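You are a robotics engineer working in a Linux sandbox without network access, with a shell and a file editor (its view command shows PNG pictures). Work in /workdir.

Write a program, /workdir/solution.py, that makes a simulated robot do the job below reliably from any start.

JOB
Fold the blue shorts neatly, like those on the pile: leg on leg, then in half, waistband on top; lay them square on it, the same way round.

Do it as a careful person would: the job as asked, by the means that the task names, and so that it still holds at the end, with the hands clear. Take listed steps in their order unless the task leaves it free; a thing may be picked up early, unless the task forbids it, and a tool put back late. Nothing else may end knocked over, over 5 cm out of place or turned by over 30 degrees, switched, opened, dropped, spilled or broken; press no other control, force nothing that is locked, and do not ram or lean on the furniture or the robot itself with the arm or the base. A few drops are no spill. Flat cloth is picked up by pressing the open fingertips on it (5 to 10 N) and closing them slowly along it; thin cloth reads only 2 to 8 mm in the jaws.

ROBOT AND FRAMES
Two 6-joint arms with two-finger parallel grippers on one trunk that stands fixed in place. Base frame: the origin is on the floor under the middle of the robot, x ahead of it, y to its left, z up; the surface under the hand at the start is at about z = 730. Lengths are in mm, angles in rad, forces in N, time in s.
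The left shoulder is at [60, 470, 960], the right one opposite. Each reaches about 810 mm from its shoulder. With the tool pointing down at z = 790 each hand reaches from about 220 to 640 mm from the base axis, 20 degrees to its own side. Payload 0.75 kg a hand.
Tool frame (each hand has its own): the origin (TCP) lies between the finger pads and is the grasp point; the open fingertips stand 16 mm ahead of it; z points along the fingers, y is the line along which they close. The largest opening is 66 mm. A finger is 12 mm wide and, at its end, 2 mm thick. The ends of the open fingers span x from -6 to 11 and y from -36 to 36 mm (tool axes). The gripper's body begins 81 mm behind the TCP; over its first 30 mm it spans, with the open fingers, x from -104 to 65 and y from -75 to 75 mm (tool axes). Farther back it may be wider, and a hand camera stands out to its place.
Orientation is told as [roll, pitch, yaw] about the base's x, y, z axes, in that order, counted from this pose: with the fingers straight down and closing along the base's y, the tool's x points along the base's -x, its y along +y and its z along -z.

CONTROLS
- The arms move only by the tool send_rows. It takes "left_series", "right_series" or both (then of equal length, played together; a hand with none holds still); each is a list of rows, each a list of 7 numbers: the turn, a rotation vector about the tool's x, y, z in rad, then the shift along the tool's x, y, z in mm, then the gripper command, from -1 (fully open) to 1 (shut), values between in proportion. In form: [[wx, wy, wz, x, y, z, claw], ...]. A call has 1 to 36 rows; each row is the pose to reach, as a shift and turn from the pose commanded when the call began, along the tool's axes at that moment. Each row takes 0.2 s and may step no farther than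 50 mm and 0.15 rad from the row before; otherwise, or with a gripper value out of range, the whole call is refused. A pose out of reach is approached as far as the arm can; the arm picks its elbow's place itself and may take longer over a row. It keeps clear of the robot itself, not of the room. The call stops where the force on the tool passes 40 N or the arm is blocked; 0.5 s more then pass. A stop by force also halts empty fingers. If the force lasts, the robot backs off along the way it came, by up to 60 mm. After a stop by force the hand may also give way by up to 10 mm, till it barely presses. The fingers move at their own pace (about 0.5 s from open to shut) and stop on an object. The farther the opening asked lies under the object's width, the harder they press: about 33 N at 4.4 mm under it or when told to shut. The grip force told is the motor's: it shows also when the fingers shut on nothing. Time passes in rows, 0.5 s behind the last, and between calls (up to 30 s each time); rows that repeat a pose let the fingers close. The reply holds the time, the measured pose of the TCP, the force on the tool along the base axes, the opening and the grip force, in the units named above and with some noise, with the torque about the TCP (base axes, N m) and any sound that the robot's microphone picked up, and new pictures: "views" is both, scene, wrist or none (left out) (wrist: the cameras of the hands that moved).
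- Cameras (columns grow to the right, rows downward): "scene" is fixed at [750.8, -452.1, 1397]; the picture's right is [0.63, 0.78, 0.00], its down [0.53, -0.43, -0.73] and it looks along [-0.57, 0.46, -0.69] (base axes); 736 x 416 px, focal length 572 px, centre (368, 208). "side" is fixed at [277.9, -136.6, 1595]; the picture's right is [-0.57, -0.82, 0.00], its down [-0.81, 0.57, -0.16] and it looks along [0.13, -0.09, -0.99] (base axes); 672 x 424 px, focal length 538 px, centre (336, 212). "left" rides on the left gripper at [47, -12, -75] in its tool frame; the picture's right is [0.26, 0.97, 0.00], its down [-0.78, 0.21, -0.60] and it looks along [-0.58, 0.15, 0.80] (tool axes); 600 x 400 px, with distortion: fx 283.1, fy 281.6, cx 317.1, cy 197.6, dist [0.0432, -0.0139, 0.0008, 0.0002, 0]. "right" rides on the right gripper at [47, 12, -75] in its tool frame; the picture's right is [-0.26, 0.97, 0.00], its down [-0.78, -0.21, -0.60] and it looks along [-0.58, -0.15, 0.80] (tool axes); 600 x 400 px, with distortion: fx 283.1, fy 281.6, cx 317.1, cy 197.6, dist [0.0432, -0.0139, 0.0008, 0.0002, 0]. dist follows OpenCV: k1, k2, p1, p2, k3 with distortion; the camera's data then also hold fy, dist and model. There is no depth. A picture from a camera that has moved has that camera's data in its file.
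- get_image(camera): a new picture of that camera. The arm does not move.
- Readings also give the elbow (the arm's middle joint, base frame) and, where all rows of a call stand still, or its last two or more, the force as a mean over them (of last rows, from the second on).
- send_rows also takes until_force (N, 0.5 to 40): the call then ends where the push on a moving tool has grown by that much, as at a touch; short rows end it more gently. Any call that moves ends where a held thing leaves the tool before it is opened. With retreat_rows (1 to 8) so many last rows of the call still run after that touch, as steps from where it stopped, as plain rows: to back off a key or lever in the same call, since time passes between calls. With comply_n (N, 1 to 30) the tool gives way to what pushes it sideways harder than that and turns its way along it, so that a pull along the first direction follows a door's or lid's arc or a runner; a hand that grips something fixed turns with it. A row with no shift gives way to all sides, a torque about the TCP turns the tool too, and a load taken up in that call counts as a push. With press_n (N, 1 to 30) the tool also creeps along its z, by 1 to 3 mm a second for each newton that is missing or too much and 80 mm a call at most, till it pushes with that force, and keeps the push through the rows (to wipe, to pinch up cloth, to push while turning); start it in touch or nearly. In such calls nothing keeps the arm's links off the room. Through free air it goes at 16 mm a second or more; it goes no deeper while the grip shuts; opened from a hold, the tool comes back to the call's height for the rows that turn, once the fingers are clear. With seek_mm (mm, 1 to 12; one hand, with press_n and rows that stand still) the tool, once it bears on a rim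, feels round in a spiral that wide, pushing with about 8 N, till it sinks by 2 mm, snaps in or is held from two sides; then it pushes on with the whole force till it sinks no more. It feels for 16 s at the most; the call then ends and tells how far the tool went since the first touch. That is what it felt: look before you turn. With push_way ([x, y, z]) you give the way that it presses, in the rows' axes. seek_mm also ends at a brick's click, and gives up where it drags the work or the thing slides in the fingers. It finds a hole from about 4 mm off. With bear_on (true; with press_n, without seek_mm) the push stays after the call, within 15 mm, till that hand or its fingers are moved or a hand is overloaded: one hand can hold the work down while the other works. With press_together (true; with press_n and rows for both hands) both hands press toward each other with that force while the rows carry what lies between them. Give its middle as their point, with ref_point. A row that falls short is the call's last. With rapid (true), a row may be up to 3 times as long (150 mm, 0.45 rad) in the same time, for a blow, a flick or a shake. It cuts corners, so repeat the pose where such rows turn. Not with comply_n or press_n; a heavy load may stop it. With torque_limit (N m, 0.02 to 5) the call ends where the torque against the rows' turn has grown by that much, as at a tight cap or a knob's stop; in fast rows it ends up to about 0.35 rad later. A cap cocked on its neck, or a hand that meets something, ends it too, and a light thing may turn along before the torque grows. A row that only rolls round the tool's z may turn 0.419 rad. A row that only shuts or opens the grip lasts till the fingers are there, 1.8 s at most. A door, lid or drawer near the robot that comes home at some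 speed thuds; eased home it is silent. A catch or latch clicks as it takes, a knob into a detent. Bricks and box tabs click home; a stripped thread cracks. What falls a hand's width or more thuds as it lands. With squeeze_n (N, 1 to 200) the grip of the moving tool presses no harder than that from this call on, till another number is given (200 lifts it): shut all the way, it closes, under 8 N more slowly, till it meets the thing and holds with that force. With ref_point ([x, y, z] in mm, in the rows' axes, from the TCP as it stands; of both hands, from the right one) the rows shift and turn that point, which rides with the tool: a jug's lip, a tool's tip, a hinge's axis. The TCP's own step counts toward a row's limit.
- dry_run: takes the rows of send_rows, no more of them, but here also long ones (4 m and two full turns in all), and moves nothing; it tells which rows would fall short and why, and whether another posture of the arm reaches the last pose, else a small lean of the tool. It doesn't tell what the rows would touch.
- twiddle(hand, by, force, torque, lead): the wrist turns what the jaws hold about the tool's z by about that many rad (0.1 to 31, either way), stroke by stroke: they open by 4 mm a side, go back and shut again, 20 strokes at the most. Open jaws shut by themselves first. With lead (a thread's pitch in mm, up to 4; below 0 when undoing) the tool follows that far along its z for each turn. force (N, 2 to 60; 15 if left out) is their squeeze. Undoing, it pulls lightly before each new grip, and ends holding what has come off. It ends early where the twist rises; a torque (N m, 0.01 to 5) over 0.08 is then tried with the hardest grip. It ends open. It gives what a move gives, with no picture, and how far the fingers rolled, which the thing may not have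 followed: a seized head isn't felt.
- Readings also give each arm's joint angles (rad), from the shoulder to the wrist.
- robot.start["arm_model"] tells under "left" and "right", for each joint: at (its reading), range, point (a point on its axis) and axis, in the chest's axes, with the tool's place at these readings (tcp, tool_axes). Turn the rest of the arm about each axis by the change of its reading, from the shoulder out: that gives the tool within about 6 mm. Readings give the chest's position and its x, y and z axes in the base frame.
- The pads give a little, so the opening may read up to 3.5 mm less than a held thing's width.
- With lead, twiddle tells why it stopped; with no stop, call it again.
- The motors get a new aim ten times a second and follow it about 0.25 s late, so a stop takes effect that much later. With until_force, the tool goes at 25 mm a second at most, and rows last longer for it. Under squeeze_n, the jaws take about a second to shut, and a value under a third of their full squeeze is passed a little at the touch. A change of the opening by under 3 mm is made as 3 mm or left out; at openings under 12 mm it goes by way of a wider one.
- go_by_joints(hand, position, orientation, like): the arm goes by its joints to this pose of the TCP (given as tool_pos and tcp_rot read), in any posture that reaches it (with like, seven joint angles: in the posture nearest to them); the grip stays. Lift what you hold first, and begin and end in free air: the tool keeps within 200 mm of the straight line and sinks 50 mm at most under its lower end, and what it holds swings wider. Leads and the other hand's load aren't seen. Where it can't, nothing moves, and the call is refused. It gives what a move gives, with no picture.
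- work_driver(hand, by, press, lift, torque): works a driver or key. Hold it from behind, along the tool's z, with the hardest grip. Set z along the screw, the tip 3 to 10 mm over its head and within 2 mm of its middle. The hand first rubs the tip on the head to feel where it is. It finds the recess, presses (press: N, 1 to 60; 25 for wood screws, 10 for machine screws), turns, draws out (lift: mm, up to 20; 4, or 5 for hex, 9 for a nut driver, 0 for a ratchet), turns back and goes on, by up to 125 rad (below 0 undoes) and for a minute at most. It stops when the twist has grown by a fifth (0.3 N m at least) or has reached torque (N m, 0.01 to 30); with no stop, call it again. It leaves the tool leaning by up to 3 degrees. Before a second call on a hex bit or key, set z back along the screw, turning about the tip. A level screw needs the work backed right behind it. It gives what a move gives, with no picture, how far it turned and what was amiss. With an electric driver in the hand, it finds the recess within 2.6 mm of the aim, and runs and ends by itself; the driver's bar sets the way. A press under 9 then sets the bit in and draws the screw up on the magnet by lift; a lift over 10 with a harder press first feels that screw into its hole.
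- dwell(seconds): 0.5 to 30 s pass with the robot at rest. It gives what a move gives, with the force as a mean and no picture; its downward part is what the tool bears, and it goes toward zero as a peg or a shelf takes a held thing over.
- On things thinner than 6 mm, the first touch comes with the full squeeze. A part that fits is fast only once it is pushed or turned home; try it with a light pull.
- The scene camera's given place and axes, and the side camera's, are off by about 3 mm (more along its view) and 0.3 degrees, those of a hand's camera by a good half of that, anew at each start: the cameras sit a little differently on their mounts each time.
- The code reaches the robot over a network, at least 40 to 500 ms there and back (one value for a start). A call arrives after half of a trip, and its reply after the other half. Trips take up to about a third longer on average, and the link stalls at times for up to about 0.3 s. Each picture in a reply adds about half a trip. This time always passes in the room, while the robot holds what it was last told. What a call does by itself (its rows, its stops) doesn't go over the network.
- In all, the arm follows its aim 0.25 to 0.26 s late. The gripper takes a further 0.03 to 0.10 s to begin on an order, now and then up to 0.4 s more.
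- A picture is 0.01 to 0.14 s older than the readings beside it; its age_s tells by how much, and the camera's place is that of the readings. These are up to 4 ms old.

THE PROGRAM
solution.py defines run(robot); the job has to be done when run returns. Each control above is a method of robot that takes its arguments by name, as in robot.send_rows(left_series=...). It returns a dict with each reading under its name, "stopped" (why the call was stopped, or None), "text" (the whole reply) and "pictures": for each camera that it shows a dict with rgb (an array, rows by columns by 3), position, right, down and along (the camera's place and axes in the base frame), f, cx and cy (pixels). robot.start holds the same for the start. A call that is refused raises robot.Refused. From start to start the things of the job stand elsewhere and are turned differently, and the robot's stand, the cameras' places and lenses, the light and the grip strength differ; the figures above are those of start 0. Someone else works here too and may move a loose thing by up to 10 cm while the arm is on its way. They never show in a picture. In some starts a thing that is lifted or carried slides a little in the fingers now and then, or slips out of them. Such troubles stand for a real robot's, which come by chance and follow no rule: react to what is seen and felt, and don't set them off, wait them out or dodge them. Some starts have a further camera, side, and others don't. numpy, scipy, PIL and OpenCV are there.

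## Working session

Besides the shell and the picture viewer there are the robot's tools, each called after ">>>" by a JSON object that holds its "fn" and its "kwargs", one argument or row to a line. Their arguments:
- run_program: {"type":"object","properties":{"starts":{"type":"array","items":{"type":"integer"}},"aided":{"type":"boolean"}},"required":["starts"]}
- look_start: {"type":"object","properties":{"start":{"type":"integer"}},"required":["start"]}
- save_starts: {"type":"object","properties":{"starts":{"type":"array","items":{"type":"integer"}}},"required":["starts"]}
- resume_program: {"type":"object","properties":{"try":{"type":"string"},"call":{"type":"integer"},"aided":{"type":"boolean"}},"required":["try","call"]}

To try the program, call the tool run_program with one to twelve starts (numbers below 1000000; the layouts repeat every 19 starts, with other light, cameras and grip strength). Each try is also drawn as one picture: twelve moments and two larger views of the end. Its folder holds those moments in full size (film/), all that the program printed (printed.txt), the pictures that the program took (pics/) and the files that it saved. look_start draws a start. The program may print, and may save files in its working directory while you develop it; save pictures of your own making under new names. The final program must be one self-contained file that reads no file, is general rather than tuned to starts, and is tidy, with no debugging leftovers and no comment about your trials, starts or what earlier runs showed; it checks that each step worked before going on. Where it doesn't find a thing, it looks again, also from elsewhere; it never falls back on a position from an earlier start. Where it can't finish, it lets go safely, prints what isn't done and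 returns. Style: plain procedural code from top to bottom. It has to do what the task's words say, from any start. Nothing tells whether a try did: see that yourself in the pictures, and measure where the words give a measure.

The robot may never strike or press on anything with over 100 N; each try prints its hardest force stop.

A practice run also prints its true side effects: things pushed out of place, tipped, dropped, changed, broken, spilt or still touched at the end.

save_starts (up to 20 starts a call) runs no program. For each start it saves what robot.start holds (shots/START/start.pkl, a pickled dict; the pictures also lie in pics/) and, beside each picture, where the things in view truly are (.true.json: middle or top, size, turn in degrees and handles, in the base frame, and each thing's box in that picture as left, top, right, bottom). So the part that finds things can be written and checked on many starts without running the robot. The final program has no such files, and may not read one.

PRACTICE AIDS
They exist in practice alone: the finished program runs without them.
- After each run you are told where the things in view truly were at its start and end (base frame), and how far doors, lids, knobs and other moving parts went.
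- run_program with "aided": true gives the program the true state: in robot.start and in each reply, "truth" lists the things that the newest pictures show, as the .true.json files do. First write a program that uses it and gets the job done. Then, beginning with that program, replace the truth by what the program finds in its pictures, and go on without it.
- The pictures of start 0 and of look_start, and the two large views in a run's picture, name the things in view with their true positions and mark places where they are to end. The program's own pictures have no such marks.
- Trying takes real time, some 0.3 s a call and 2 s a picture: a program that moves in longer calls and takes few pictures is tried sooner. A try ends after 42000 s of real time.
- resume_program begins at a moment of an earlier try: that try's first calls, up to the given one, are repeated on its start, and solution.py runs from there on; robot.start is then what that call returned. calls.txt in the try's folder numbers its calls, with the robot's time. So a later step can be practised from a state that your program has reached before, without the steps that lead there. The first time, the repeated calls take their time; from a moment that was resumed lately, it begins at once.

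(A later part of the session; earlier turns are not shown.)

View /workdir/runs/025_start12/film.png

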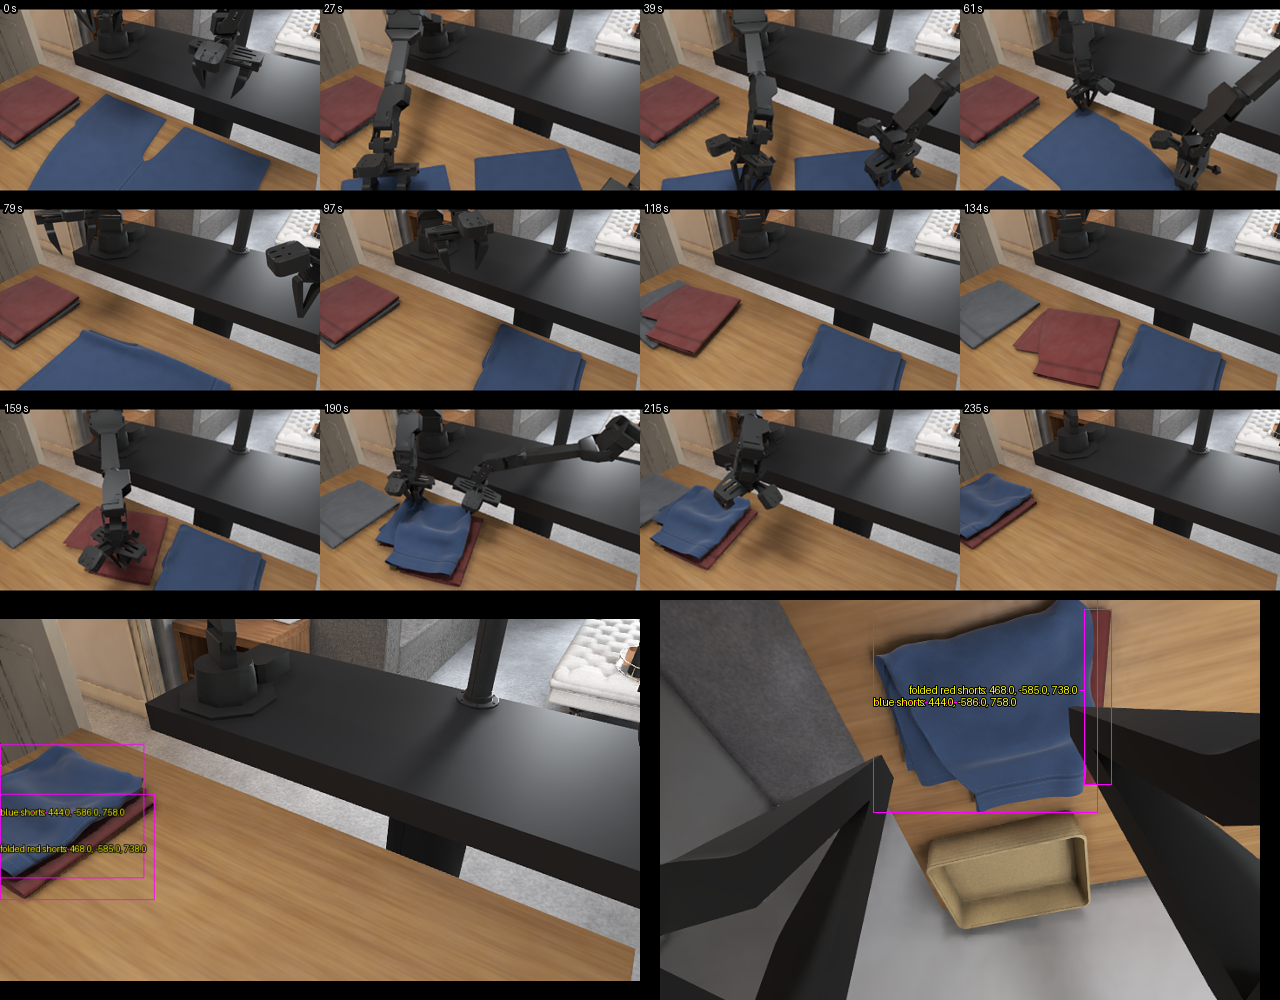

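```bash
cd /workdir; for k in 1 7 13 16 9 12; do echo == $k; grep -E "^(SEEN|DRAG|TIPS|OVER|STEER|PRINT|survey|calibrate)" runs/025_start$k/log.txt | cut -c1-200; done
```

```text
== 1
calibrate [184.3  81.5  -0.3] 0.56
survey [184.3  81.5  -0.3] pile [ 358.  -462.2] [ 225.3 -298.3   -2.2]
SEEN locate blue [431.6 -46.9  40.9] corners [[15.0, 336.0], [10.0, -325.0], [426.0, -142.0], [470.0, 201.0]]
SEEN locate blue [ 570.5 -271.7   88.3] corners [[3.0, 319.0], [3.0, -278.0], [480.0, -192.0], [478.0, 200.0]]
SEEN far half [ 381.6 -275.9   92.6] corners [[14.0, 130.0], [5.0, -324.0], [464.0, -208.0], [489.0, 49.0]]
SEEN far half [ 384.1 -278.    93.2] corners [[6.0, -183.0], [3.0, -322.0], [464.0, -211.0], [486.0, -106.0]]
SEEN locate blue [ 390.8 -273.9   91.5] corners [[11.0, -321.0], [10.0, -317.0], [467.0, -191.0], [483.0, -186.0]]
SEEN HALVED [ 390.8 -273.9   91.5] corners [[11.0, -321.0], [10.0, -317.0], [467.0, -191.0], [483.0, -186.0]]
SEEN locate blue [233.6 282.8   2. ] corners [[-3.0, -319.0], [-4.0, -315.0], [463.0, -194.0], [477.0, -189.0]]
SEEN BACK [233.6 282.8   2. ] corners [[-3.0, -319.0], [-4.0, -315.0], [463.0, -194.0], [477.0, -189.0]]
SEEN locate red [ 228.2 -295.3   -3.2] corners [[-1.0, 260.0], [-2.0, 264.0], [451.0, 426.0], [465.0, 432.0]]
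SEEN locate red [235.3 -74.3   2.6] corners [[8.0, 38.0], [8.0, 42.0], [475.0, 158.0], [489.0, 163.0]]
DRAG from [ 228.2 -295.3   -3.2] goal [230.  -75.8   4.3] got [235.3 -74.3   2.6]
TIPS {'left': array([229.8, -52.1]), 'right': array([ 233.9, -242.2])} [7.3, 6.8]
OVER [('near', 4), ('near', 22), ('far', 2), ('far', -3), ('left', -8), ('left', -10), ('right', 2), ('right', 14)]
SEEN PACKET [235.3 -74.3   2.6] corners [[143.0, -324.0], [191.0, -321.0], [267.0, -203.0], [275.0, -207.0]]
SEEN locate blue [233.7 -75.7   0.6] corners [[156.0, -318.0], [203.0, -313.0], [275.0, -192.0], [283.0, -196.0]]
STEER from [ 381.3 -226.4] 2.6 home [ 358.  -461.3] -3.2 plan [ 369.7 -365.8] -8.9 [ 359.3 -458.7] -3.8
SEEN locate blue [ 229.2 -290.8   -4.9] corners [[157.0, -318.0], [203.0, -312.0], [275.0, -190.0], [282.0, -194.0]]
== 7
calibrate [185.2 -59.    0.3] 0.59
survey [185.2 -59.    0.3] pile [ 408.4 -565.3] [ 297.9 -385.8   -9.6]
SEEN locate blue [435.  -64.9  41.6] corners [[6.0, 315.0], [6.0, -325.0], [457.0, -184.0], [482.0, 190.0]]
SEEN locate blue [ 584.  -281.1   91.7] corners [[-1.0, 313.0], [-12.0, -298.0], [470.0, -200.0], [474.0, 193.0]]
SEEN far half [ 398.4 -285.8   93.4] corners [[0.0, 130.0], [-0.0, -327.0], [465.0, -216.0], [487.0, 46.0]]
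SEEN far half [ 402.9 -288.1   93. ] corners [[-2.0, -194.0], [4.0, -323.0], [469.0, -209.0], [483.0, -112.0]]
SEEN locate blue [ 394.6 -277.8   90.9] corners [[3.0, -317.0], [6.0, -331.0], [468.0, -203.0], [477.0, -193.0]]
SEEN HALVED [ 394.6 -277.8   90.9] corners [[3.0, -317.0], [6.0, -331.0], [468.0, -203.0], [477.0, -193.0]]
SEEN locate blue [235.2 280.5   0.5] corners [[3.0, -311.0], [6.0, -324.0], [479.0, -200.0], [485.0, -191.0]]
SEEN BACK [235.2 280.5   0.5] corners [[3.0, -311.0], [6.0, -324.0], [479.0, -200.0], [485.0, -191.0]]
SEEN locate red [ 299.9 -385.3   -9.7] corners [[-118.0, 340.0], [-113.0, 328.0], [331.0, 534.0], [335.0, 544.0]]
SEEN locate red [262.  -75.4   4.1] corners [[-18.0, 47.0], [-16.0, 34.0], [464.0, 127.0], [471.0, 136.0]]
DRAG from [ 299.9 -385.3   -9.7] goal [250. -82.   9.] got [262.  -75.4   4.1]
SEEN locate red [247.4 -74.8  10.4] corners [[2.0, 45.0], [2.0, 32.0], [490.0, 72.0], [497.0, 80.0]]
DRAG from [262.  -75.4   4.1] goal [250.  -69.6   9. ] got [247.4 -74.8  10.4]
TIPS {'left': array([229.4, -38.8]), 'right': array([ 236.3, -243.5])} [7.6, 6.2]
OVER [('near', -15), ('near', 1), ('far', 0), ('far', 3), ('left', -10), ('left', -15), ('right', 6), ('right', 18)]
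SEEN PACKET [247.4 -74.8  10.4] corners [[187.0, -324.0], [195.0, -336.0], [284.0, -223.0], [276.0, -208.0]]
SEEN locate blue [266.2 -73.4   6.1] corners [[192.0, -309.0], [201.0, -320.0], [281.0, -201.0], [272.0, -185.0]]
STEER from [ 412.8 -205.5] 10.4 home [ 410.1 -565.1] -9.7 plan [ 425.  -416.5] -3.1 [ 410.3 -556.9] -8.8
SEEN locate blue [ 310.3 -249.5   -6.6] corners [[191.0, -306.0], [201.0, -317.0], [281.0, -199.0], [272.0, -184.0]]
STEER from [ 424.2 -410.7] -2.3 home [ 410.1 -565.1] -9.7 plan [ 418.4 -503.4] -5.5 [ 410.2 -564.8] -9.7
SEEN locate blue [ 319.4 -400.6  -12. ] corners [[191.0, -306.0], [202.0, -317.0], [281.0, -198.0], [271.0, -183.0]]
== 13
calibrate [ 188.  -108.2    0.2] 0.62
survey [ 188.  -108.2    0.2] pile [ 395.5 -625.4] [ 280.5 -448.7   -8.2]
SEEN locate blue [ 431.2 -125.1   44.7] corners [[6.0, 318.0], [4.0, -327.0], [463.0, -197.0], [477.0, 189.0]]
SEEN locate blue [ 592.1 -288.4   89.2] corners [[1.0, 315.0], [-15.0, -289.0], [467.0, -199.0], [475.0, 193.0]]
SEEN far half [ 368.  -299.9   89.9] corners [[12.0, 116.0], [-1.0, -324.0], [462.0, -213.0], [487.0, 48.0]]
SEEN far half [ 372.5 -301.4   90.6] corners [[-4.0, -182.0], [-4.0, -319.0], [461.0, -214.0], [474.0, -118.0]]
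SEEN locate blue [ 373.3 -296.6   88.4] corners [[2.0, -325.0], [4.0, -319.0], [464.0, -197.0], [479.0, -196.0]]
SEEN HALVED [ 373.3 -296.6   88.4] corners [[2.0, -325.0], [4.0, -319.0], [464.0, -197.0], [479.0, -196.0]]
SEEN locate blue [227.  270.4   3.3] corners [[4.0, -322.0], [6.0, -316.0], [470.0, -195.0], [482.0, -197.0]]
SEEN BACK [227.  270.4   3.3] corners [[4.0, -322.0], [6.0, -316.0], [470.0, -195.0], [482.0, -197.0]]
SEEN locate red [ 281.4 -447.5   -8.3] corners [[-89.0, 388.0], [-88.0, 394.0], [342.0, 605.0], [354.0, 606.0]]
SEEN locate red [248.6 -99.1   7.4] corners [[7.0, 48.0], [9.0, 53.0], [480.0, 140.0], [492.0, 138.0]]
DRAG from [ 281.4 -447.5   -8.3] goal [250.  -93.2   5.5] got [248.6 -99.1   7.4]
SEEN locate red [252.1 -79.9   4.9] corners [[-1.0, 29.0], [2.0, 35.0], [469.0, 143.0], [481.0, 140.0]]
DRAG from [248.6 -99.1   7.4] goal [250.  -79.3   5.5] got [252.1 -79.9   4.9]
TIPS {'left': array([228.8, -37.9]), 'right': array([ 236.9, -235.2])} [3.6, 9.1]
OVER [('near', -12), ('near', 9), ('far', -1), ('far', 0), ('left', 5), ('left', 6), ('right', -5), ('right', 16)]
SEEN PACKET [252.1 -79.9   4.9] corners [[152.0, -321.0], [194.0, -324.0], [275.0, -191.0], [280.0, -192.0]]
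SEEN locate blue [249.2 -76.7   5.1] corners [[153.0, -325.0], [195.0, -328.0], [276.0, -196.0], [281.0, -196.0]]
STEER from [ 404.1 -226. ] 4.9 home [ 396.2 -624.4] -8.3 plan [ 410.7 -463.5] -2.1 [ 395.8 -621.2] -8.6
SEEN locate blue [ 270.4 -293.2   -0. ] corners [[150.0, -337.0], [194.0, -332.0], [277.0, -200.0], [282.0, -200.0]]
STEER from [ 411.3 -455.8] -0.2 home [ 396.2 -624.4] -8.3 plan [ 404.9 -556.7] -6.5 [ 396.3 -623.6] -8.3
SEEN locate blue [ 288.1 -450.9   -9.7] corners [[161.0, -338.0], [205.0, -328.0], [276.0, -189.0], [282.0, -188.0]]
== 16
calibrate [ 188.2 -109.8   -0.5] 0.59
survey [ 188.2 -109.8   -0.5] pile [ 422.4 -660. ] [ 276.6 -507.8    2.5]
SEEN locate blue [ 442.4 -113.2   42.2] corners [[0.0, 319.0], [3.0, -319.0], [454.0, -179.0], [475.0, 197.0]]
SEEN locate blue [ 571.9 -292.6   90. ] corners [[6.0, 310.0], [-0.0, -303.0], [474.0, -198.0], [483.0, 193.0]]
SEEN far half [ 376.3 -303.3   93.1] corners [[20.0, 119.0], [3.0, -323.0], [458.0, -217.0], [496.0, 41.0]]
SEEN far half [ 377.9 -301.2   92.8] corners [[2.0, -185.0], [3.0, -322.0], [459.0, -211.0], [483.0, -102.0]]
SEEN locate blue [ 380.9 -296.3   90.8] corners [[8.0, -320.0], [11.0, -318.0], [460.0, -193.0], [480.0, -191.0]]
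SEEN HALVED [ 380.9 -296.3   90.8] corners [[8.0, -320.0], [11.0, -318.0], [460.0, -193.0], [480.0, -191.0]]
SEEN locate blue [229.1 270.3   2.4] corners [[2.0, -314.0], [5.0, -312.0], [461.0, -185.0], [478.0, -184.0]]
SEEN BACK [229.1 270.3   2.4] corners [[2.0, -314.0], [5.0, -312.0], [461.0, -185.0], [478.0, -184.0]]
SEEN locate red [ 278.3 -505.3    2.4] corners [[-15.0, 463.0], [-12.0, 465.0], [445.0, 592.0], [461.0, 594.0]]
SEEN locate red [ 248.4 -107.7    6.5] corners [[3.0, 65.0], [6.0, 66.0], [471.0, 161.0], [487.0, 161.0]]
DRAG from [ 278.3 -505.3    2.4] goal [250.  -96.    4.7] got [ 248.4 -107.7    6.5]
SEEN locate red [252.5 -80.7   3.5] corners [[-6.0, 38.0], [-3.0, 40.0], [456.0, 158.0], [472.0, 159.0]]
DRAG from [ 248.4 -107.7    6.5] goal [250.  -80.1   4.7] got [252.5 -80.7   3.5]
TIPS {'left': array([228.4, -46.1]), 'right': array([ 235.4, -232.7])} [7.6, 8.6]
OVER [('near', 8), ('near', 10), ('far', 3), ('far', 1), ('left', 2), ('left', 6), ('right', -15), ('right', -1)]
SEEN PACKET [252.5 -80.7   3.5] corners [[171.0, -307.0], [200.0, -298.0], [280.0, -183.0], [281.0, -192.0]]
SEEN locate blue [255.  -66.1   0.8] corners [[183.0, -314.0], [211.0, -303.0], [285.0, -184.0], [287.0, -193.0]]
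STEER from [ 400.9 -230.5] 3.5 home [ 423.7 -657.9] 2.4 plan [ 416.2 -486.8] 2.9 [ 421.3 -658. ] 0.5
SEEN locate blue [ 260.5 -341.6    6.6] corners [[178.0, -315.0], [206.0, -306.0], [284.0, -189.0], [286.0, -198.0]]
STEER from [ 422.3 -490.4] 9.3 home [ 423.7 -657.9] 2.4 plan [ 427.1 -589.4] -1.1 [ 427.9 -655.6] 2.5
SEEN locate blue [ 286.1 -502.5    7.4] corners [[174.0, -316.0], [202.0, -306.0], [281.0, -192.0], [283.0, -200.0]]
== 9
calibrate [197.2  40.1  -0.1] 0.59
survey [197.2  40.1  -0.1] pile [ 409.2 -459.7] [ 262.8 -308.1    2.7]
SEEN locate blue [433.4 -42.5  42.6] corners [[27.0, 340.0], [-2.0, -324.0], [452.0, -196.0], [474.0, 188.0]]
SEEN locate blue [ 562.6 -261.3   86. ] corners [[3.0, 324.0], [-13.0, -242.0], [475.0, -186.0], [476.0, 208.0]]
SEEN far half [ 374.3 -267.6   91.7] corners [[21.0, 134.0], [3.0, -316.0], [463.0, -207.0], [491.0, 52.0]]
SEEN far half [ 377.5 -268.6   92.5] corners [[5.0, -181.0], [-0.0, -313.0], [461.0, -210.0], [483.0, -101.0]]
SEEN locate blue [ 378.5 -264.2   90.2] corners [[6.0, -314.0], [10.0, -313.0], [465.0, -190.0], [483.0, -186.0]]
SEEN HALVED [ 378.5 -264.2   90.2] corners [[6.0, -314.0], [10.0, -313.0], [465.0, -190.0], [483.0, -186.0]]
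SEEN locate blue [229.3 275.    1.6] corners [[-4.0, -317.0], [-1.0, -316.0], [460.0, -189.0], [470.0, -189.0]]
SEEN BACK [229.3 275.    1.6] corners [[-4.0, -317.0], [-1.0, -316.0], [460.0, -189.0], [470.0, -189.0]]
SEEN locate red [ 261.5 -307.9    2.9] corners [[-14.0, 267.0], [-11.0, 268.0], [453.0, 384.0], [463.0, 384.0]]
SEEN locate red [248.8 -80.7   3. ] corners [[-13.0, 39.0], [-10.0, 40.0], [454.0, 156.0], [464.0, 156.0]]
DRAG from [ 261.5 -307.9    2.9] goal [246.5 -83.9   3.9] got [248.8 -80.7   3. ]
TIPS {'left': array([229. , -37.7]), 'right': array([ 234.4, -237.8])} [4.0, 2.4]
OVER [('near', -7), ('near', -3), ('far', 12), ('far', -2), ('left', 31), ('left', 46), ('right', -27), ('right', -19)]
SEEN PACKET [248.8 -80.7   3. ] corners [[194.0, -289.0], [180.0, 93.0], [317.0, -107.0], [270.0, -198.0]]
PRINT The shorts don't lie neatly folded on the pile: the shorts' left edge lies 46 mm off the pile's
SEEN locate blue [266.8 -50.9  -2.2] corners [[203.0, -300.0], [154.0, 78.0], [309.0, -108.0], [270.0, -203.0]]
STEER from [ 395.9 -231.8] 3.0 home [ 408.3 -459.1] 2.9 plan [ 403.  -368.2] 3.0 [ 407.7 -459.2] 3.0
SEEN locate blue [ 265.4 -290.6    0.5] corners [[200.0, -310.0], [149.0, 59.0], [313.0, -122.0], [272.0, -215.0]]
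== 12
calibrate [242.4 -59.4  -0.2] 0.48
survey [242.4 -59.4  -0.2] pile [ 453.2 -581.8] [ 316.3 -421.4   -0.8]
SEEN locate blue [439.3 -66.   42.2] corners [[8.0, 326.0], [2.0, -325.0], [471.0, -187.0], [469.0, 197.0]]
SEEN locate blue [ 578.7 -281.9   89.5] corners [[1.0, 320.0], [-12.0, -282.0], [474.0, -194.0], [478.0, 200.0]]
SEEN far half [ 374.2 -288.2   91.4] corners [[7.0, 120.0], [2.0, -322.0], [463.0, -209.0], [487.0, 54.0]]
SEEN far half [ 379.7 -291.6   92.4] corners [[-2.0, -180.0], [1.0, -317.0], [463.0, -212.0], [484.0, -107.0]]
SEEN locate blue [ 381.4 -292.1   90.3] corners [[8.0, -316.0], [12.0, -318.0], [471.0, -193.0], [481.0, -192.0]]
SEEN HALVED [ 381.4 -292.1   90.3] corners [[8.0, -316.0], [12.0, -318.0], [471.0, -193.0], [481.0, -192.0]]
SEEN locate blue [233.3 285.6   0.9] corners [[0.0, -315.0], [4.0, -318.0], [470.0, -193.0], [478.0, -193.0]]
SEEN BACK [233.3 285.6   0.9] corners [[0.0, -315.0], [4.0, -318.0], [470.0, -193.0], [478.0, -193.0]]
SEEN locate red [ 317.2 -419.1   -1.2] corners [[-87.0, 388.0], [-83.0, 385.0], [378.0, 527.0], [386.0, 527.0]]
SEEN locate red [ 287.  -338.5   10.4] corners [[8.0, 313.0], [11.0, 310.0], [491.0, 356.0], [499.0, 354.0]]
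DRAG from [ 317.2 -419.1   -1.2] goal [250.  -78.4   9.5] got [ 287.  -338.5   10.4]
SEEN locate red [ 252.3 -100.1   18.3] corners [[9.0, 72.0], [12.0, 68.0], [494.0, 47.0], [501.0, 45.0]]
DRAG from [ 287.  -338.5   10.4] goal [250.  -75.2   9.5] got [ 252.3 -100.1   18.3]
SEEN locate red [228.3 -80.1  18. ] corners [[25.0, 46.0], [28.0, 42.0], [510.0, 23.0], [518.0, 21.0]]
DRAG from [ 252.3 -100.1   18.3] goal [250.  -65.6   9.5] got [228.3 -80.1  18. ]
SEEN locate red [242.  -91.6  16.4] corners [[14.0, 61.0], [17.0, 57.0], [499.0, 53.0], [507.0, 51.0]]
DRAG from [228.3 -80.1  18. ] goal [250.  -64.8   9.5] got [242.  -91.6  16.4]
TIPS {'left': array([228. , -57.9]), 'right': array([ 236.7, -240.7])} [4.8, 6.8]
OVER [('near', -24), ('near', 7), ('far', -15), ('far', -13), ('left', -26), ('left', -16), ('right', -2), ('right', 4)]
SEEN PACKET [242.  -91.6  16.4] corners [[163.0, -312.0], [202.0, -309.0], [251.0, -225.0], [271.0, -219.0]]
PRINT The shorts don't lie neatly folded on the pile: the shorts' left edge lies 26 mm off the pile's
SEEN locate blue [ 235.1 -119.1   18.1] corners [[169.0, -293.0], [208.0, -291.0], [259.0, -208.0], [280.0, -203.0]]
STEER from [ 420.1 -204.5] 16.4 home [ 452.8 -580.5] -1.2 plan [ 449.  -423.8] 0.7 [ 448.2 -571.8] -1.3
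SEEN locate blue [ 286.5 -275.1    7.2] corners [[172.0, -293.0], [212.0, -292.0], [261.0, -209.0], [283.0, -204.0]]
STEER from [ 452.  -393.9] 5.5 home [ 452.8 -580.5] -1.2 plan [ 454.1 -505.3] -1.9 [ 452.4 -579.6] -0.8
SEEN locate blue [ 318.7 -424.3   -0.9] corners [[175.0, -311.0], [215.0, -309.0], [263.0, -227.0], [285.0, -221.0]]
```

```bash
cd /workdir && awk '/KEEP back/,/KEEP fetched/' runs/025_start12/log.txt | cut -c1-220 | head -70; echo; awk '/KEEP back/,/KEEP fetched/' runs/025_start7/log.txt | cut -c1-220 | head -30
```

```text
KEEP back after call 45
[46] shoot<look<locate t=101.4 real=1095 | r [ 323 -611 1082] d=[ 0 11  2] tilt=4 roll=1.8 Fz=-4.5 w=63.6/0
mismatch red 0.0 locate
SEEN locate red [ 317.2 -419.1   -1.2] corners [[-87.0, 388.0], [-83.0, 385.0], [378.0, 527.0], [386.0, 527.0]]
[49] hover<drag_pile<fetch_pile t=105.5 real=1104 | r [ 465 -460  793] d=[5 2 8] tilt=2 roll=0.7 Fz=2.3 w=14.2/0
[50] settle<drag_pile<fetch_pile t=107.1 real=1106 | r [ 459 -460  788] d=[-1  2  3] tilt=0 roll=0.1 Fz=2.8 w=14.2/0
[51] touch<drag_pile<fetch_pile t=109.0 real=1110 | r [ 460 -461  761] d=[ 0  2 -7] tilt=0 roll=-0.0 Fz=7.6 w=14.2/0
      T folded red  [453.0, -583.0, 753.0] -1.0
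[52] drag_pile<fetch_pile t=113.0 real=1121 | r [401 -95 729] d=[  4  -8 -39] tilt=2 roll=-1.5 Fz=10.4 w=13.5/0
      T folded red  [454.0, -471.0, 754.0] 11.0
[53] release<drag_pile<fetch_pile t=114.7 real=1124 | r [393 -94 785] d=[ -4  -8 -24] tilt=5 roll=-3.2 Fz=-2.8 w=14.2/0
[54] shoot<look<locate<drag_pile<fe t=117.3 real=1129 | r [ 282 -246 1069] d=[ -8   7 -11] tilt=4 roll=-2.2 Fz=-4.3 w=65.9/0
mismatch red 0.0 locate
SEEN locate red [ 287.  -338.5   10.4] corners [[8.0, 313.0], [11.0, 310.0], [491.0, 356.0], [499.0, 354.0]]
DRAG from [ 317.2 -419.1   -1.2] goal [250.  -78.4   9.5] got [ 287.  -338.5   10.4]
[57] hover<drag_pile<fetch_pile t=121.2 real=1140 | r [ 437 -349  790] d=[1 3 5] tilt=1 roll=0.0 Fz=3.4 w=14.1/0
[58] touch<drag_pile<fetch_pile t=123.1 real=1144 | r [ 437 -350  762] d=[ 1  2 -6] tilt=1 roll=-0.2 Fz=4.1 w=14.1/0
[59] touch<drag_pile<fetch_pile t=124.3 real=1149 | r [ 437 -350  758] d=[  1   2 -10] tilt=1 roll=-0.1 Fz=4.7 w=13.9/0
      T folded red  [454.0, -471.0, 756.0] 11.0
[60] touch<drag_pile<fetch_pile t=125.6 real=1154 | r [ 438 -349  756] d=[  2   2 -12] tilt=0 roll=-0.1 Fz=4.1 w=13.7/0
      T folded red  [454.0, -470.0, 758.0] 11.0
[61] touch<drag_pile<fetch_pile t=126.8 real=1158 | r [ 437 -350  753] d=[  2   2 -15] tilt=0 roll=-0.2 Fz=5.7 w=13.9/0
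      T folded red  [454.0, -470.0, 759.0] 11.0
[62] drag_pile<fetch_pile t=129.9 real=1167 | r [402 -89 743] d=[  5  -6 -25] tilt=2 roll=-1.1 Fz=7.1 w=13.7/0
      T folded red  [435.0, -211.0, 737.0] 19.0
[63] release<drag_pile<fetch_pile t=131.6 real=1172 | r [393 -91 801] d=[ -5  -8 -22] tilt=5 roll=-3.0 Fz=-4.1 w=14.1/0
      T folded red  [435.0, -211.0, 738.0] 19.0
[64] shoot<look<locate<drag_pile<fe t=134.2 real=1178 | r [ 283 -243 1070] d=[ -7   5 -10] tilt=4 roll=-1.9 Fz=-4.3 w=65.5/0
mismatch red 0.0 locate
SEEN locate red [ 252.3 -100.1   18.3] corners [[9.0, 72.0], [12.0, 68.0], [494.0, 47.0], [501.0, 45.0]]
DRAG from [ 287.  -338.5   10.4] goal [250.  -75.2   9.5] got [ 252.3 -100.1   18.3]
[67] hover<drag_pile<fetch_pile t=137.8 real=1187 | r [ 351 -260  791] d=[1 2 6] tilt=1 roll=-0.6 Fz=3.5 w=13.9/0
[68] touch<drag_pile<fetch_pile t=139.7 real=1191 | r [ 352 -261  764] d=[ 2  1 -4] tilt=1 roll=-0.8 Fz=2.5 w=13.9/0
[69] touch<drag_pile<fetch_pile t=140.9 real=1194 | r [ 352 -261  759] d=[ 2  1 -9] tilt=1 roll=-0.8 Fz=3.6 w=13.9/0
[70] touch<drag_pile<fetch_pile t=142.2 real=1197 | r [ 352 -261  754] d=[  2   1 -14] tilt=1 roll=-0.8 Fz=2.0 w=13.9/0
[71] touch<drag_pile<fetch_pile t=143.4 real=1200 | r [ 352 -261  748] d=[  2   0 -20] tilt=1 roll=-0.8 Fz=2.6 w=13.9/0
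[72] touch<drag_pile<fetch_pile t=144.7 real=1204 | r [ 352 -261  744] d=[  2   0 -24] tilt=1 roll=-0.8 Fz=5.0 w=13.7/0
[73] drag_pile<fetch_pile t=146.0 real=1208 | r [ 327 -239  743] d=[ 11  -3 -25] tilt=1 roll=-0.9 Fz=12.1 w=13.1/0
      T folded red  [413.0, -192.0, 737.0] 19.0
[74] release<drag_pile<fetch_pile t=147.6 real=1214 | r [ 308 -244  812] d=[ -7  -9 -11] tilt=4 roll=-2.4 Fz=-4.0 w=13.9/0
      T folded red  [410.0, -192.0, 738.0] 19.0
[75] shoot<look<locate<drag_pile<fe t=149.9 real=1220 | r [ 286 -237 1069] d=[ -4  -1 -11] tilt=4 roll=-1.9 Fz=-4.8 w=65.7/0
mismatch red 0.0 locate
SEEN locate red [228.3 -80.1  18. ] corners [[25.0, 46.0], [28.0, 42.0], [510.0, 23.0], [518.0, 21.0]]
DRAG from [ 252.3 -100.1   18.3] goal [250.  -65.6   9.5] got [228.3 -80.1  18. ]
[78] hover<drag_pile<fetch_pile t=153.9 real=1232 | r [489 -91 785] d=[-1 -3  0] tilt=2 roll=-1.2 Fz=1.1 w=13.9/0
[79] settle<drag_pile<fetch_pile t=155.5 real=1236 | r [493 -89 787] d=[ 3 -1  2] tilt=1 roll=0.3 Fz=1.9 w=13.9/0
[80] touch<drag_pile<fetch_pile t=157.4 real=1241 | r [493 -88 754] d=[  4  -1 -14] tilt=1 roll=0.3 Fz=1.8 w=13.9/0
[81] touch<drag_pile<fetch_pile t=158.6 real=1243 | r [493 -89 745] d=[  4  -1 -23] tilt=1 roll=0.1 Fz=1.7 w=13.9/0
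[82] touch<drag_pile<fetch_pile t=159.9 real=1248 | r [494 -88 743] d=[  4   0 -25] tilt=1 roll=0.4 Fz=10.6 w=14.1/0
      T folded red  [410.0, -192.0, 737.0] 19.0
[83] drag_pile<fetch_pile t=161.1 real=1252 | r [ 510 -106  743] d=[ -2  11 -25] tilt=2 roll=1.4 Fz=9.7 w=13.3/0
      T folded red  [423.0, -205.0, 737.0] 18.0
[84] release<drag_pile<fetch_pile t=162.8 real=1258 | r [ 507 -122  796] d=[ -5  -5 -27] tilt=2 roll=-1.2 Fz=-4.0 w=13.9/0
      T folded red  [421.0, -209.0, 738.0] 17.0
[85] shoot<look<locate<drag_pile<fe t=165.7 real=1266 | r [ 289 -249 1073] d=[-1  7 -7] tilt=1 roll=-0.5 Fz=1.2 w=65.7/0
mismatch red 0.0 locate
SEEN locate red [242.  -91.6  16.4] corners [[14.0, 61.0], [17.0, 57.0], [499.0, 53.0], [507.0, 51.0]]
DRAG from [228.3 -80.1  18. ] goal [250.  -64.8   9.5] got [242.  -91.6  16.4]
KEEP fetched after call 87

KEEP back after call 45
[46] shoot<look<locate t=103.5 real=1107 | r [ 290 -601 1081] d=[0 4 1] tilt=2 roll=1.6 Fz=-4.6 w=66.0/0
mismatch red 0.0 locate
SEEN locate red [ 299.9 -385.3   -9.7] corners [[-118.0, 340.0], [-113.0, 328.0], [331.0, 534.0], [335.0, 544.0]]
[49] hover<drag_pile<fetch_pile t=107.8 real=1116 | r [ 453 -451  797] d=[ 7  0 12] tilt=1 roll=0.9 Fz=1.6 w=14.3/0
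[50] settle<drag_pile<fetch_pile t=109.5 real=1120 | r [ 447 -450  788] d=[0 1 3] tilt=0 roll=0.3 Fz=2.3 w=14.3/0
[51] touch<drag_pile<fetch_pile t=111.4 real=1124 | r [ 447 -449  760] d=[ 0  2 -8] tilt=0 roll=0.2 Fz=6.2 w=14.3/0
[52] drag_pile<fetch_pile t=115.3 real=1139 | r [415 -96 761] d=[ 5 -7 -7] tilt=1 roll=-0.5 Fz=7.2 w=13.6/0
      T folded red  [417.0, -230.0, 753.0] 5.0
[53] release<drag_pile<fetch_pile t=117.1 real=1146 | r [404 -94 817] d=[ -5  -5 -24] tilt=3 roll=-2.4 Fz=-4.1 w=14.3/0
      T folded red  [417.0, -230.0, 754.0] 5.0
[54] shoot<look<locate<drag_pile<fe t=119.6 real=1152 | r [ 286 -250 1069] d=[ -4   3 -11] tilt=2 roll=-1.7 Fz=-3.1 w=66.0/0
mismatch red 0.0 locate
SEEN locate red [262.  -75.4   4.1] corners [[-18.0, 47.0], [-16.0, 34.0], [464.0, 127.0], [471.0, 136.0]]
DRAG from [ 299.9 -385.3   -9.7] goal [250. -82.   9.] got [262.  -75.4   4.1]
[57] hover<drag_pile<fetch_pile t=123.9 real=1164 | r [ 465 -132  788] d=[1 1 3] tilt=1 roll=-0.6 Fz=1.9 w=14.3/0
[58] touch<drag_pile<fetch_pile t=125.9 real=1170 | r [ 467 -130  761] d=[ 3  3 -7] tilt=1 roll=-0.3 Fz=8.6 w=13.8/0
      T folded red  [417.0, -230.0, 753.0] 5.0
[59] drag_pile<fetch_pile t=127.2 real=1175 | r [ 463 -108  761] d=[ 9 -5 -7] tilt=1 roll=-0.6 Fz=7.9 w=13.6/0
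      T folded red  [421.0, -211.0, 753.0] 9.0
[60] release<drag_pile<fetch_pile t=128.9 real=1182 | r [ 453 -109  814] d=[ -2  -6 -27] tilt=3 roll=-2.5 Fz=-3.7 w=14.3/0
      T folded red  [419.0, -212.0, 754.0] 11.0
[61] shoot<look<locate<drag_pile<fe t=131.6 real=1188 | r [ 291 -237 1073] d=[ 1  4 -7] tilt=1 roll=-1.4 Fz=2.6 w=66.0/0
mismatch red 0.0 locate
SEEN locate red [247.4 -74.8  10.4] corners [[2.0, 45.0], [2.0, 32.0], [490.0, 72.0], [497.0, 80.0]]
DRAG from [262.  -75.4   4.1] goal [250.  -69.6   9. ] got [247.4 -74.8  10.4]
KEEP fetched after call 63
```

```bash
cd /workdir && for k in 1 7 13 16 9 12; do echo == $k; grep -E "KEEP" runs/025_start$k/log.txt | tr '\n' ' '; echo; ls runs/025_start$k/pics | tr '\n' ' ' | sed 's/[0-9]*_[a-z]*\.json //g; s/[0-9]*_[a-z]*\.true\.json //g'; echo; done; cat dev/top.py dev/sheet.py; ls runs | tr '\n' ' '
```

```text
== 1
KEEP surveyed after call 6 KEEP turned after call 22 KEEP halved after call 36 KEEP back after call 44 KEEP fetched after call 55 KEEP held after call 61 KEEP laid after call 67 KEEP measured after call 71 
000_left.png 000_right.png 000_scene.png 000_side.png 001_left.png 001_right.png 002_left.png 002_right.png 004_left.png 004_right.png 005_left.png 005_right.png 006_scene.png 007_side.png 008_left.png 008_right.png 015_left.png 015_right.png 016_scene.png 017_side.png 018_left.png 018_right.png 025_left.png 025_right.png 026_scene.png 027_side.png 028_left.png 028_right.png 036_left.png 036_right.png 036_scene.png 037_left.png 037_right.png 037_scene.png 042_left.png 042_right.png 043_scene.png 044_side.png 045_left.png 045_right.png 052_left.png 052_right.png 053_scene.png 054_side.png 055_right.png 056_scene.png 057_side.png 065_right.png 066_scene.png 067_side.png 068_left.png 068_right.png 074_left.png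 074_right.png 074_scene.png 082_left.png 082_right.png 084_right.png 085_scene.png 086_side.png 088_right.png 089_scene.png 090_side.png 096_right.png 097_scene.png 098_side.png 
== 7
KEEP surveyed after call 6 KEEP turned after call 23 KEEP halved after call 37 KEEP back after call 45 KEEP fetched after call 63 KEEP held after call 68 KEEP laid after call 74 KEEP measured after call 78 
000_left.png 000_right.png 000_scene.png 000_side.png 001_left.png 001_right.png 002_left.png 002_right.png 004_left.png 004_right.png 005_left.png 005_right.png 007_scene.png 008_side.png 009_left.png 009_right.png 018_left.png 018_right.png 019_scene.png 020_side.png 021_left.png 021_right.png 028_left.png 028_right.png 030_scene.png 031_side.png 032_left.png 032_right.png 040_left.png 040_right.png 040_scene.png 041_left.png 041_right.png 041_scene.png 046_left.png 046_right.png 047_scene.png 048_side.png 049_left.png 049_right.png 056_left.png 056_right.png 057_scene.png 058_side.png 059_right.png 060_scene.png 061_side.png 069_right.png 070_scene.png 071_side.png 077_right.png 078_scene.png 079_side.png 080_left.png 080_right.png 085_left.png 085_right.png 085_scene.png 093_left.png 093_right.png 094_right.png 096_scene.png 097_side.png 099_right.png 100_scene.png 101_side.png 108_right.png 109_scene.png 110_side.png 115_right.png 116_scene.png 117_side.png 
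== 13
KEEP surveyed after call 6 KEEP turned after call 22 KEEP halved after call 35 KEEP back after call 43 KEEP fetched after call 62 KEEP held after call 69 KEEP laid after call 75 KEEP measured after call 79 
000_left.png 000_right.png 000_scene.png 000_side.png 001_left.png 001_right.png 002_left.png 002_right.png 004_left.png 004_right.png 005_left.png 005_right.png 006_scene.png 007_side.png 008_left.png 008_right.png 015_left.png 015_right.png 016_scene.png 017_side.png 018_left.png 018_right.png 025_left.png 025_right.png 026_scene.png 027_side.png 028_left.png 028_right.png 034_left.png 034_right.png 034_scene.png 035_left.png 035_right.png 035_scene.png 040_left.png 040_right.png 041_scene.png 042_side.png 043_left.png 043_right.png 050_left.png 050_right.png 051_scene.png 052_side.png 053_right.png 054_scene.png 055_side.png 063_right.png 064_scene.png 065_side.png 072_right.png 073_scene.png 074_side.png 075_left.png 075_right.png 082_left.png 082_right.png 082_scene.png 090_left.png 090_right.png 091_right.png 093_scene.png 094_side.png 096_right.png 097_scene.png 098_side.png 104_right.png 105_scene.png 106_side.png 113_right.png 114_scene.png 115_side.png 
== 16
KEEP surveyed after call 6 KEEP turned after call 23 KEEP halved after call 37 KEEP back after call 46 KEEP fetched after call 65 KEEP held after call 70 KEEP laid after call 76 KEEP measured after call 80 
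000_left.png 000_right.png 000_scene.png 000_side.png 001_left.png 001_right.png 002_left.png 002_right.png 004_left.png 004_right.png 005_left.png 005_right.png 006_scene.png 007_side.png 008_left.png 008_right.png 017_left.png 017_right.png 018_scene.png 019_side.png 020_left.png 020_right.png 027_left.png 027_right.png 029_scene.png 030_side.png 031_left.png 031_right.png 039_left.png 039_right.png 039_scene.png 040_left.png 040_right.png 040_scene.png 045_left.png 045_right.png 046_scene.png 047_side.png 048_left.png 048_right.png 057_left.png 057_right.png 058_scene.png 059_side.png 060_right.png 061_scene.png 062_side.png 070_right.png 071_scene.png 072_side.png 079_right.png 080_scene.png 081_side.png 082_left.png 082_right.png 087_left.png 087_right.png 087_scene.png 095_left.png 095_right.png 096_right.png 098_scene.png 099_side.png 101_right.png 102_scene.png 103_side.png 111_right.png 112_scene.png 113_side.png 119_right.png 120_scene.png 121_side.png 
== 9
KEEP surveyed after call 6 KEEP turned after call 22 KEEP halved after call 36 KEEP back after call 45 KEEP fetched after call 56 KEEP held after call 61 KEEP laid after call 67 KEEP measured after call 71 
000_left.png 000_right.png 000_scene.png 000_side.png 001_left.png 001_right.png 002_left.png 002_right.png 004_left.png 004_right.png 005_left.png 005_right.png 006_scene.png 007_side.png 008_left.png 008_right.png 015_left.png 015_right.png 016_scene.png 017_side.png 018_left.png 018_right.png 025_left.png 025_right.png 026_scene.png 027_side.png 028_left.png 028_right.png 036_left.png 036_right.png 036_scene.png 037_left.png 037_right.png 037_scene.png 042_left.png 042_right.png 043_scene.png 044_side.png 045_left.png 045_right.png 054_left.png 054_right.png 055_scene.png 056_side.png 057_right.png 058_scene.png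 059_side.png 066_right.png 068_scene.png 069_side.png 070_left.png 070_right.png 075_left.png 075_right.png 075_scene.png 083_left.png 083_right.png 085_right.png 086_scene.png 087_side.png 090_right.png 091_scene.png 092_side.png 099_right.png 101_scene.png 102_side.png 
== 12
KEEP surveyed after call 6 KEEP turned after call 22 KEEP halved after call 37 KEEP back after call 45 KEEP fetched after call 87 KEEP held after call 93 KEEP laid after call 99 KEEP measured after call 103 
000_left.png 000_right.png 000_scene.png 000_side.png 001_left.png 001_right.png 002_left.png 002_right.png 004_left.png 004_right.png 005_left.png 005_right.png 006_scene.png 007_side.png 008_left.png 008_right.png 015_left.png 015_right.png 017_scene.png 018_side.png 019_left.png 019_right.png 026_left.png 026_right.png 027_scene.png 028_side.png 029_left.png 029_right.png 038_left.png 038_right.png 038_scene.png 039_left.png 039_right.png 039_scene.png 044_left.png 044_right.png 045_scene.png 046_side.png 047_left.png 047_right.png 054_left.png 054_right.png 055_scene.png 056_side.png 057_right.png 058_scene.png 059_side.png 067_right.png 068_scene.png 069_side.png 079_right.png 080_scene.png 081_side.png 091_right.png 093_scene.png 094_side.png 103_right.png 104_scene.png 105_side.png 106_left.png 106_right.png 112_left.png 112_right.png 112_scene.png 120_left.png 120_right.png 121_right.png 122_scene.png 123_side.png 126_right.png 127_scene.png 128_side.png 134_right.png 135_scene.png 136_side.png 141_right.png 143_scene.png 144_side.png 
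# top views: python dev/top.py out.png cols x0 x1 y0 y1 scale z files...
import sys, numpy as np, cv2, os
sys.path.insert(0,'/workdir/dev'); import ortho as O
out=sys.argv[1]; cols=int(sys.argv[2]); x0,x1,y0,y1,s,z=map(float,sys.argv[3:9]); ims=[]
for f in sys.argv[9:]:
    im=O.grid(O.ortho(O.load(f),z,(x0,x1),(y0,y1),s),(x0,x1),(y0,y1),s,100)[...,::-1].copy()
    im=np.clip(im*1.35,0,255).astype('u1')
    cv2.putText(im,f.split('/')[1]+' '+os.path.basename(f)[:-4],(30,im.shape[0]-8),0,0.45,(255,255,255),1); ims.append(im)
while len(ims)%cols: ims.append(np.zeros_like(ims[0]))
cv2.imwrite(out,np.vstack([np.hstack(ims[k:k+cols]) for k in range(0,len(ims),cols)]))
import sys, cv2, numpy as np, os
out=sys.argv[1]; cols=int(sys.argv[2]); W=int(sys.argv[3]); ims=[]
for f in sys.argv[4:]:
    im=cv2.imread(f)
    H=int(W*0.64); s=min(W/im.shape[1],H/im.shape[0])
    im=cv2.resize(im,None,fx=s,fy=s,interpolation=cv2.INTER_AREA if s<1 else cv2.INTER_CUBIC)
    c=np.zeros((H,W,3),'u1'); c[:im.shape[0],:im.shape[1]]=im[:H,:W]
    cv2.putText(c,os.path.basename(f)[:-4],(5,18),0,0.6,(0,255,255),2); ims.append(c)
while len(ims)%cols: ims.append(np.zeros_like(ims[0]))
cv2.imwrite(out,np.vstack([np.hstack(ims[k:k+cols]) for k in range(0,len(ims),cols)]))
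002_start13 003_start4 004_start1 004_start4 004_start8 005_start1 005_start3 005_start4 005_start8 006_start0 006_start12 006_start4 006_start8 007_start12 007_start15 007_start4 007_start8 009_start0 009_start15 009_start3 009_start4 010_start0 010_start1 010_start12 010_start15 010_start3 010_start4 011_start4 012_start0 012_start1 012_start15 012_start3 012_start4 012_start8 013_start0 013_start1 013_start12 013_start15 013_start2 013_start3 013_start4 013_start5 013_start6 013_start7 013_start8 013_start9 014_start0 014_start14 014_start15 014_start3 014_start4 014_start8 015_start0 015_start14 015_start15 015_start3 015_start4 015_start8 016_start0 016_start14 016_start15 016_start3 016_start4 016_start8 017_start0 017_start15 017_start16 017_start2 018_start0 019_start4 020_start0 021_start0 021_start14 021_start15 021_start3 021_start4 021_start8 022_start0 022_start1 022_start2 022_start3 022_start4 022_start8 023_start0 023_start14 023_start15 023_start3 023_start4 023_start8 024_start0 024_start14 024_start15 024_start3 024_start4 024_start8 025_start1 025_start12 025_start13 025_start16 025_start7 025_start9 
```

```bash
cd /workdir && python dev/top.py pics/t.png 3 180 620 -450 30 0.9 775 runs/025_start1/pics/086_side.png runs/025_start7/pics/097_side.png runs/025_start13/pics/094_side.png runs/025_start16/pics/099_side.png runs/025_start9/pics/087_side.png runs/025_start12/pics/123_side.png && python dev/sheet.py pics/s.png 3 600 runs/025_start1/pics/055_right.png runs/025_start7/pics/059_right.png runs/025_start13/pics/053_right.png runs/025_start16/pics/060_right.png runs/025_start9/pics/057_right.png runs/025_start12/pics/057_right.png
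```

```text
(no output)
```

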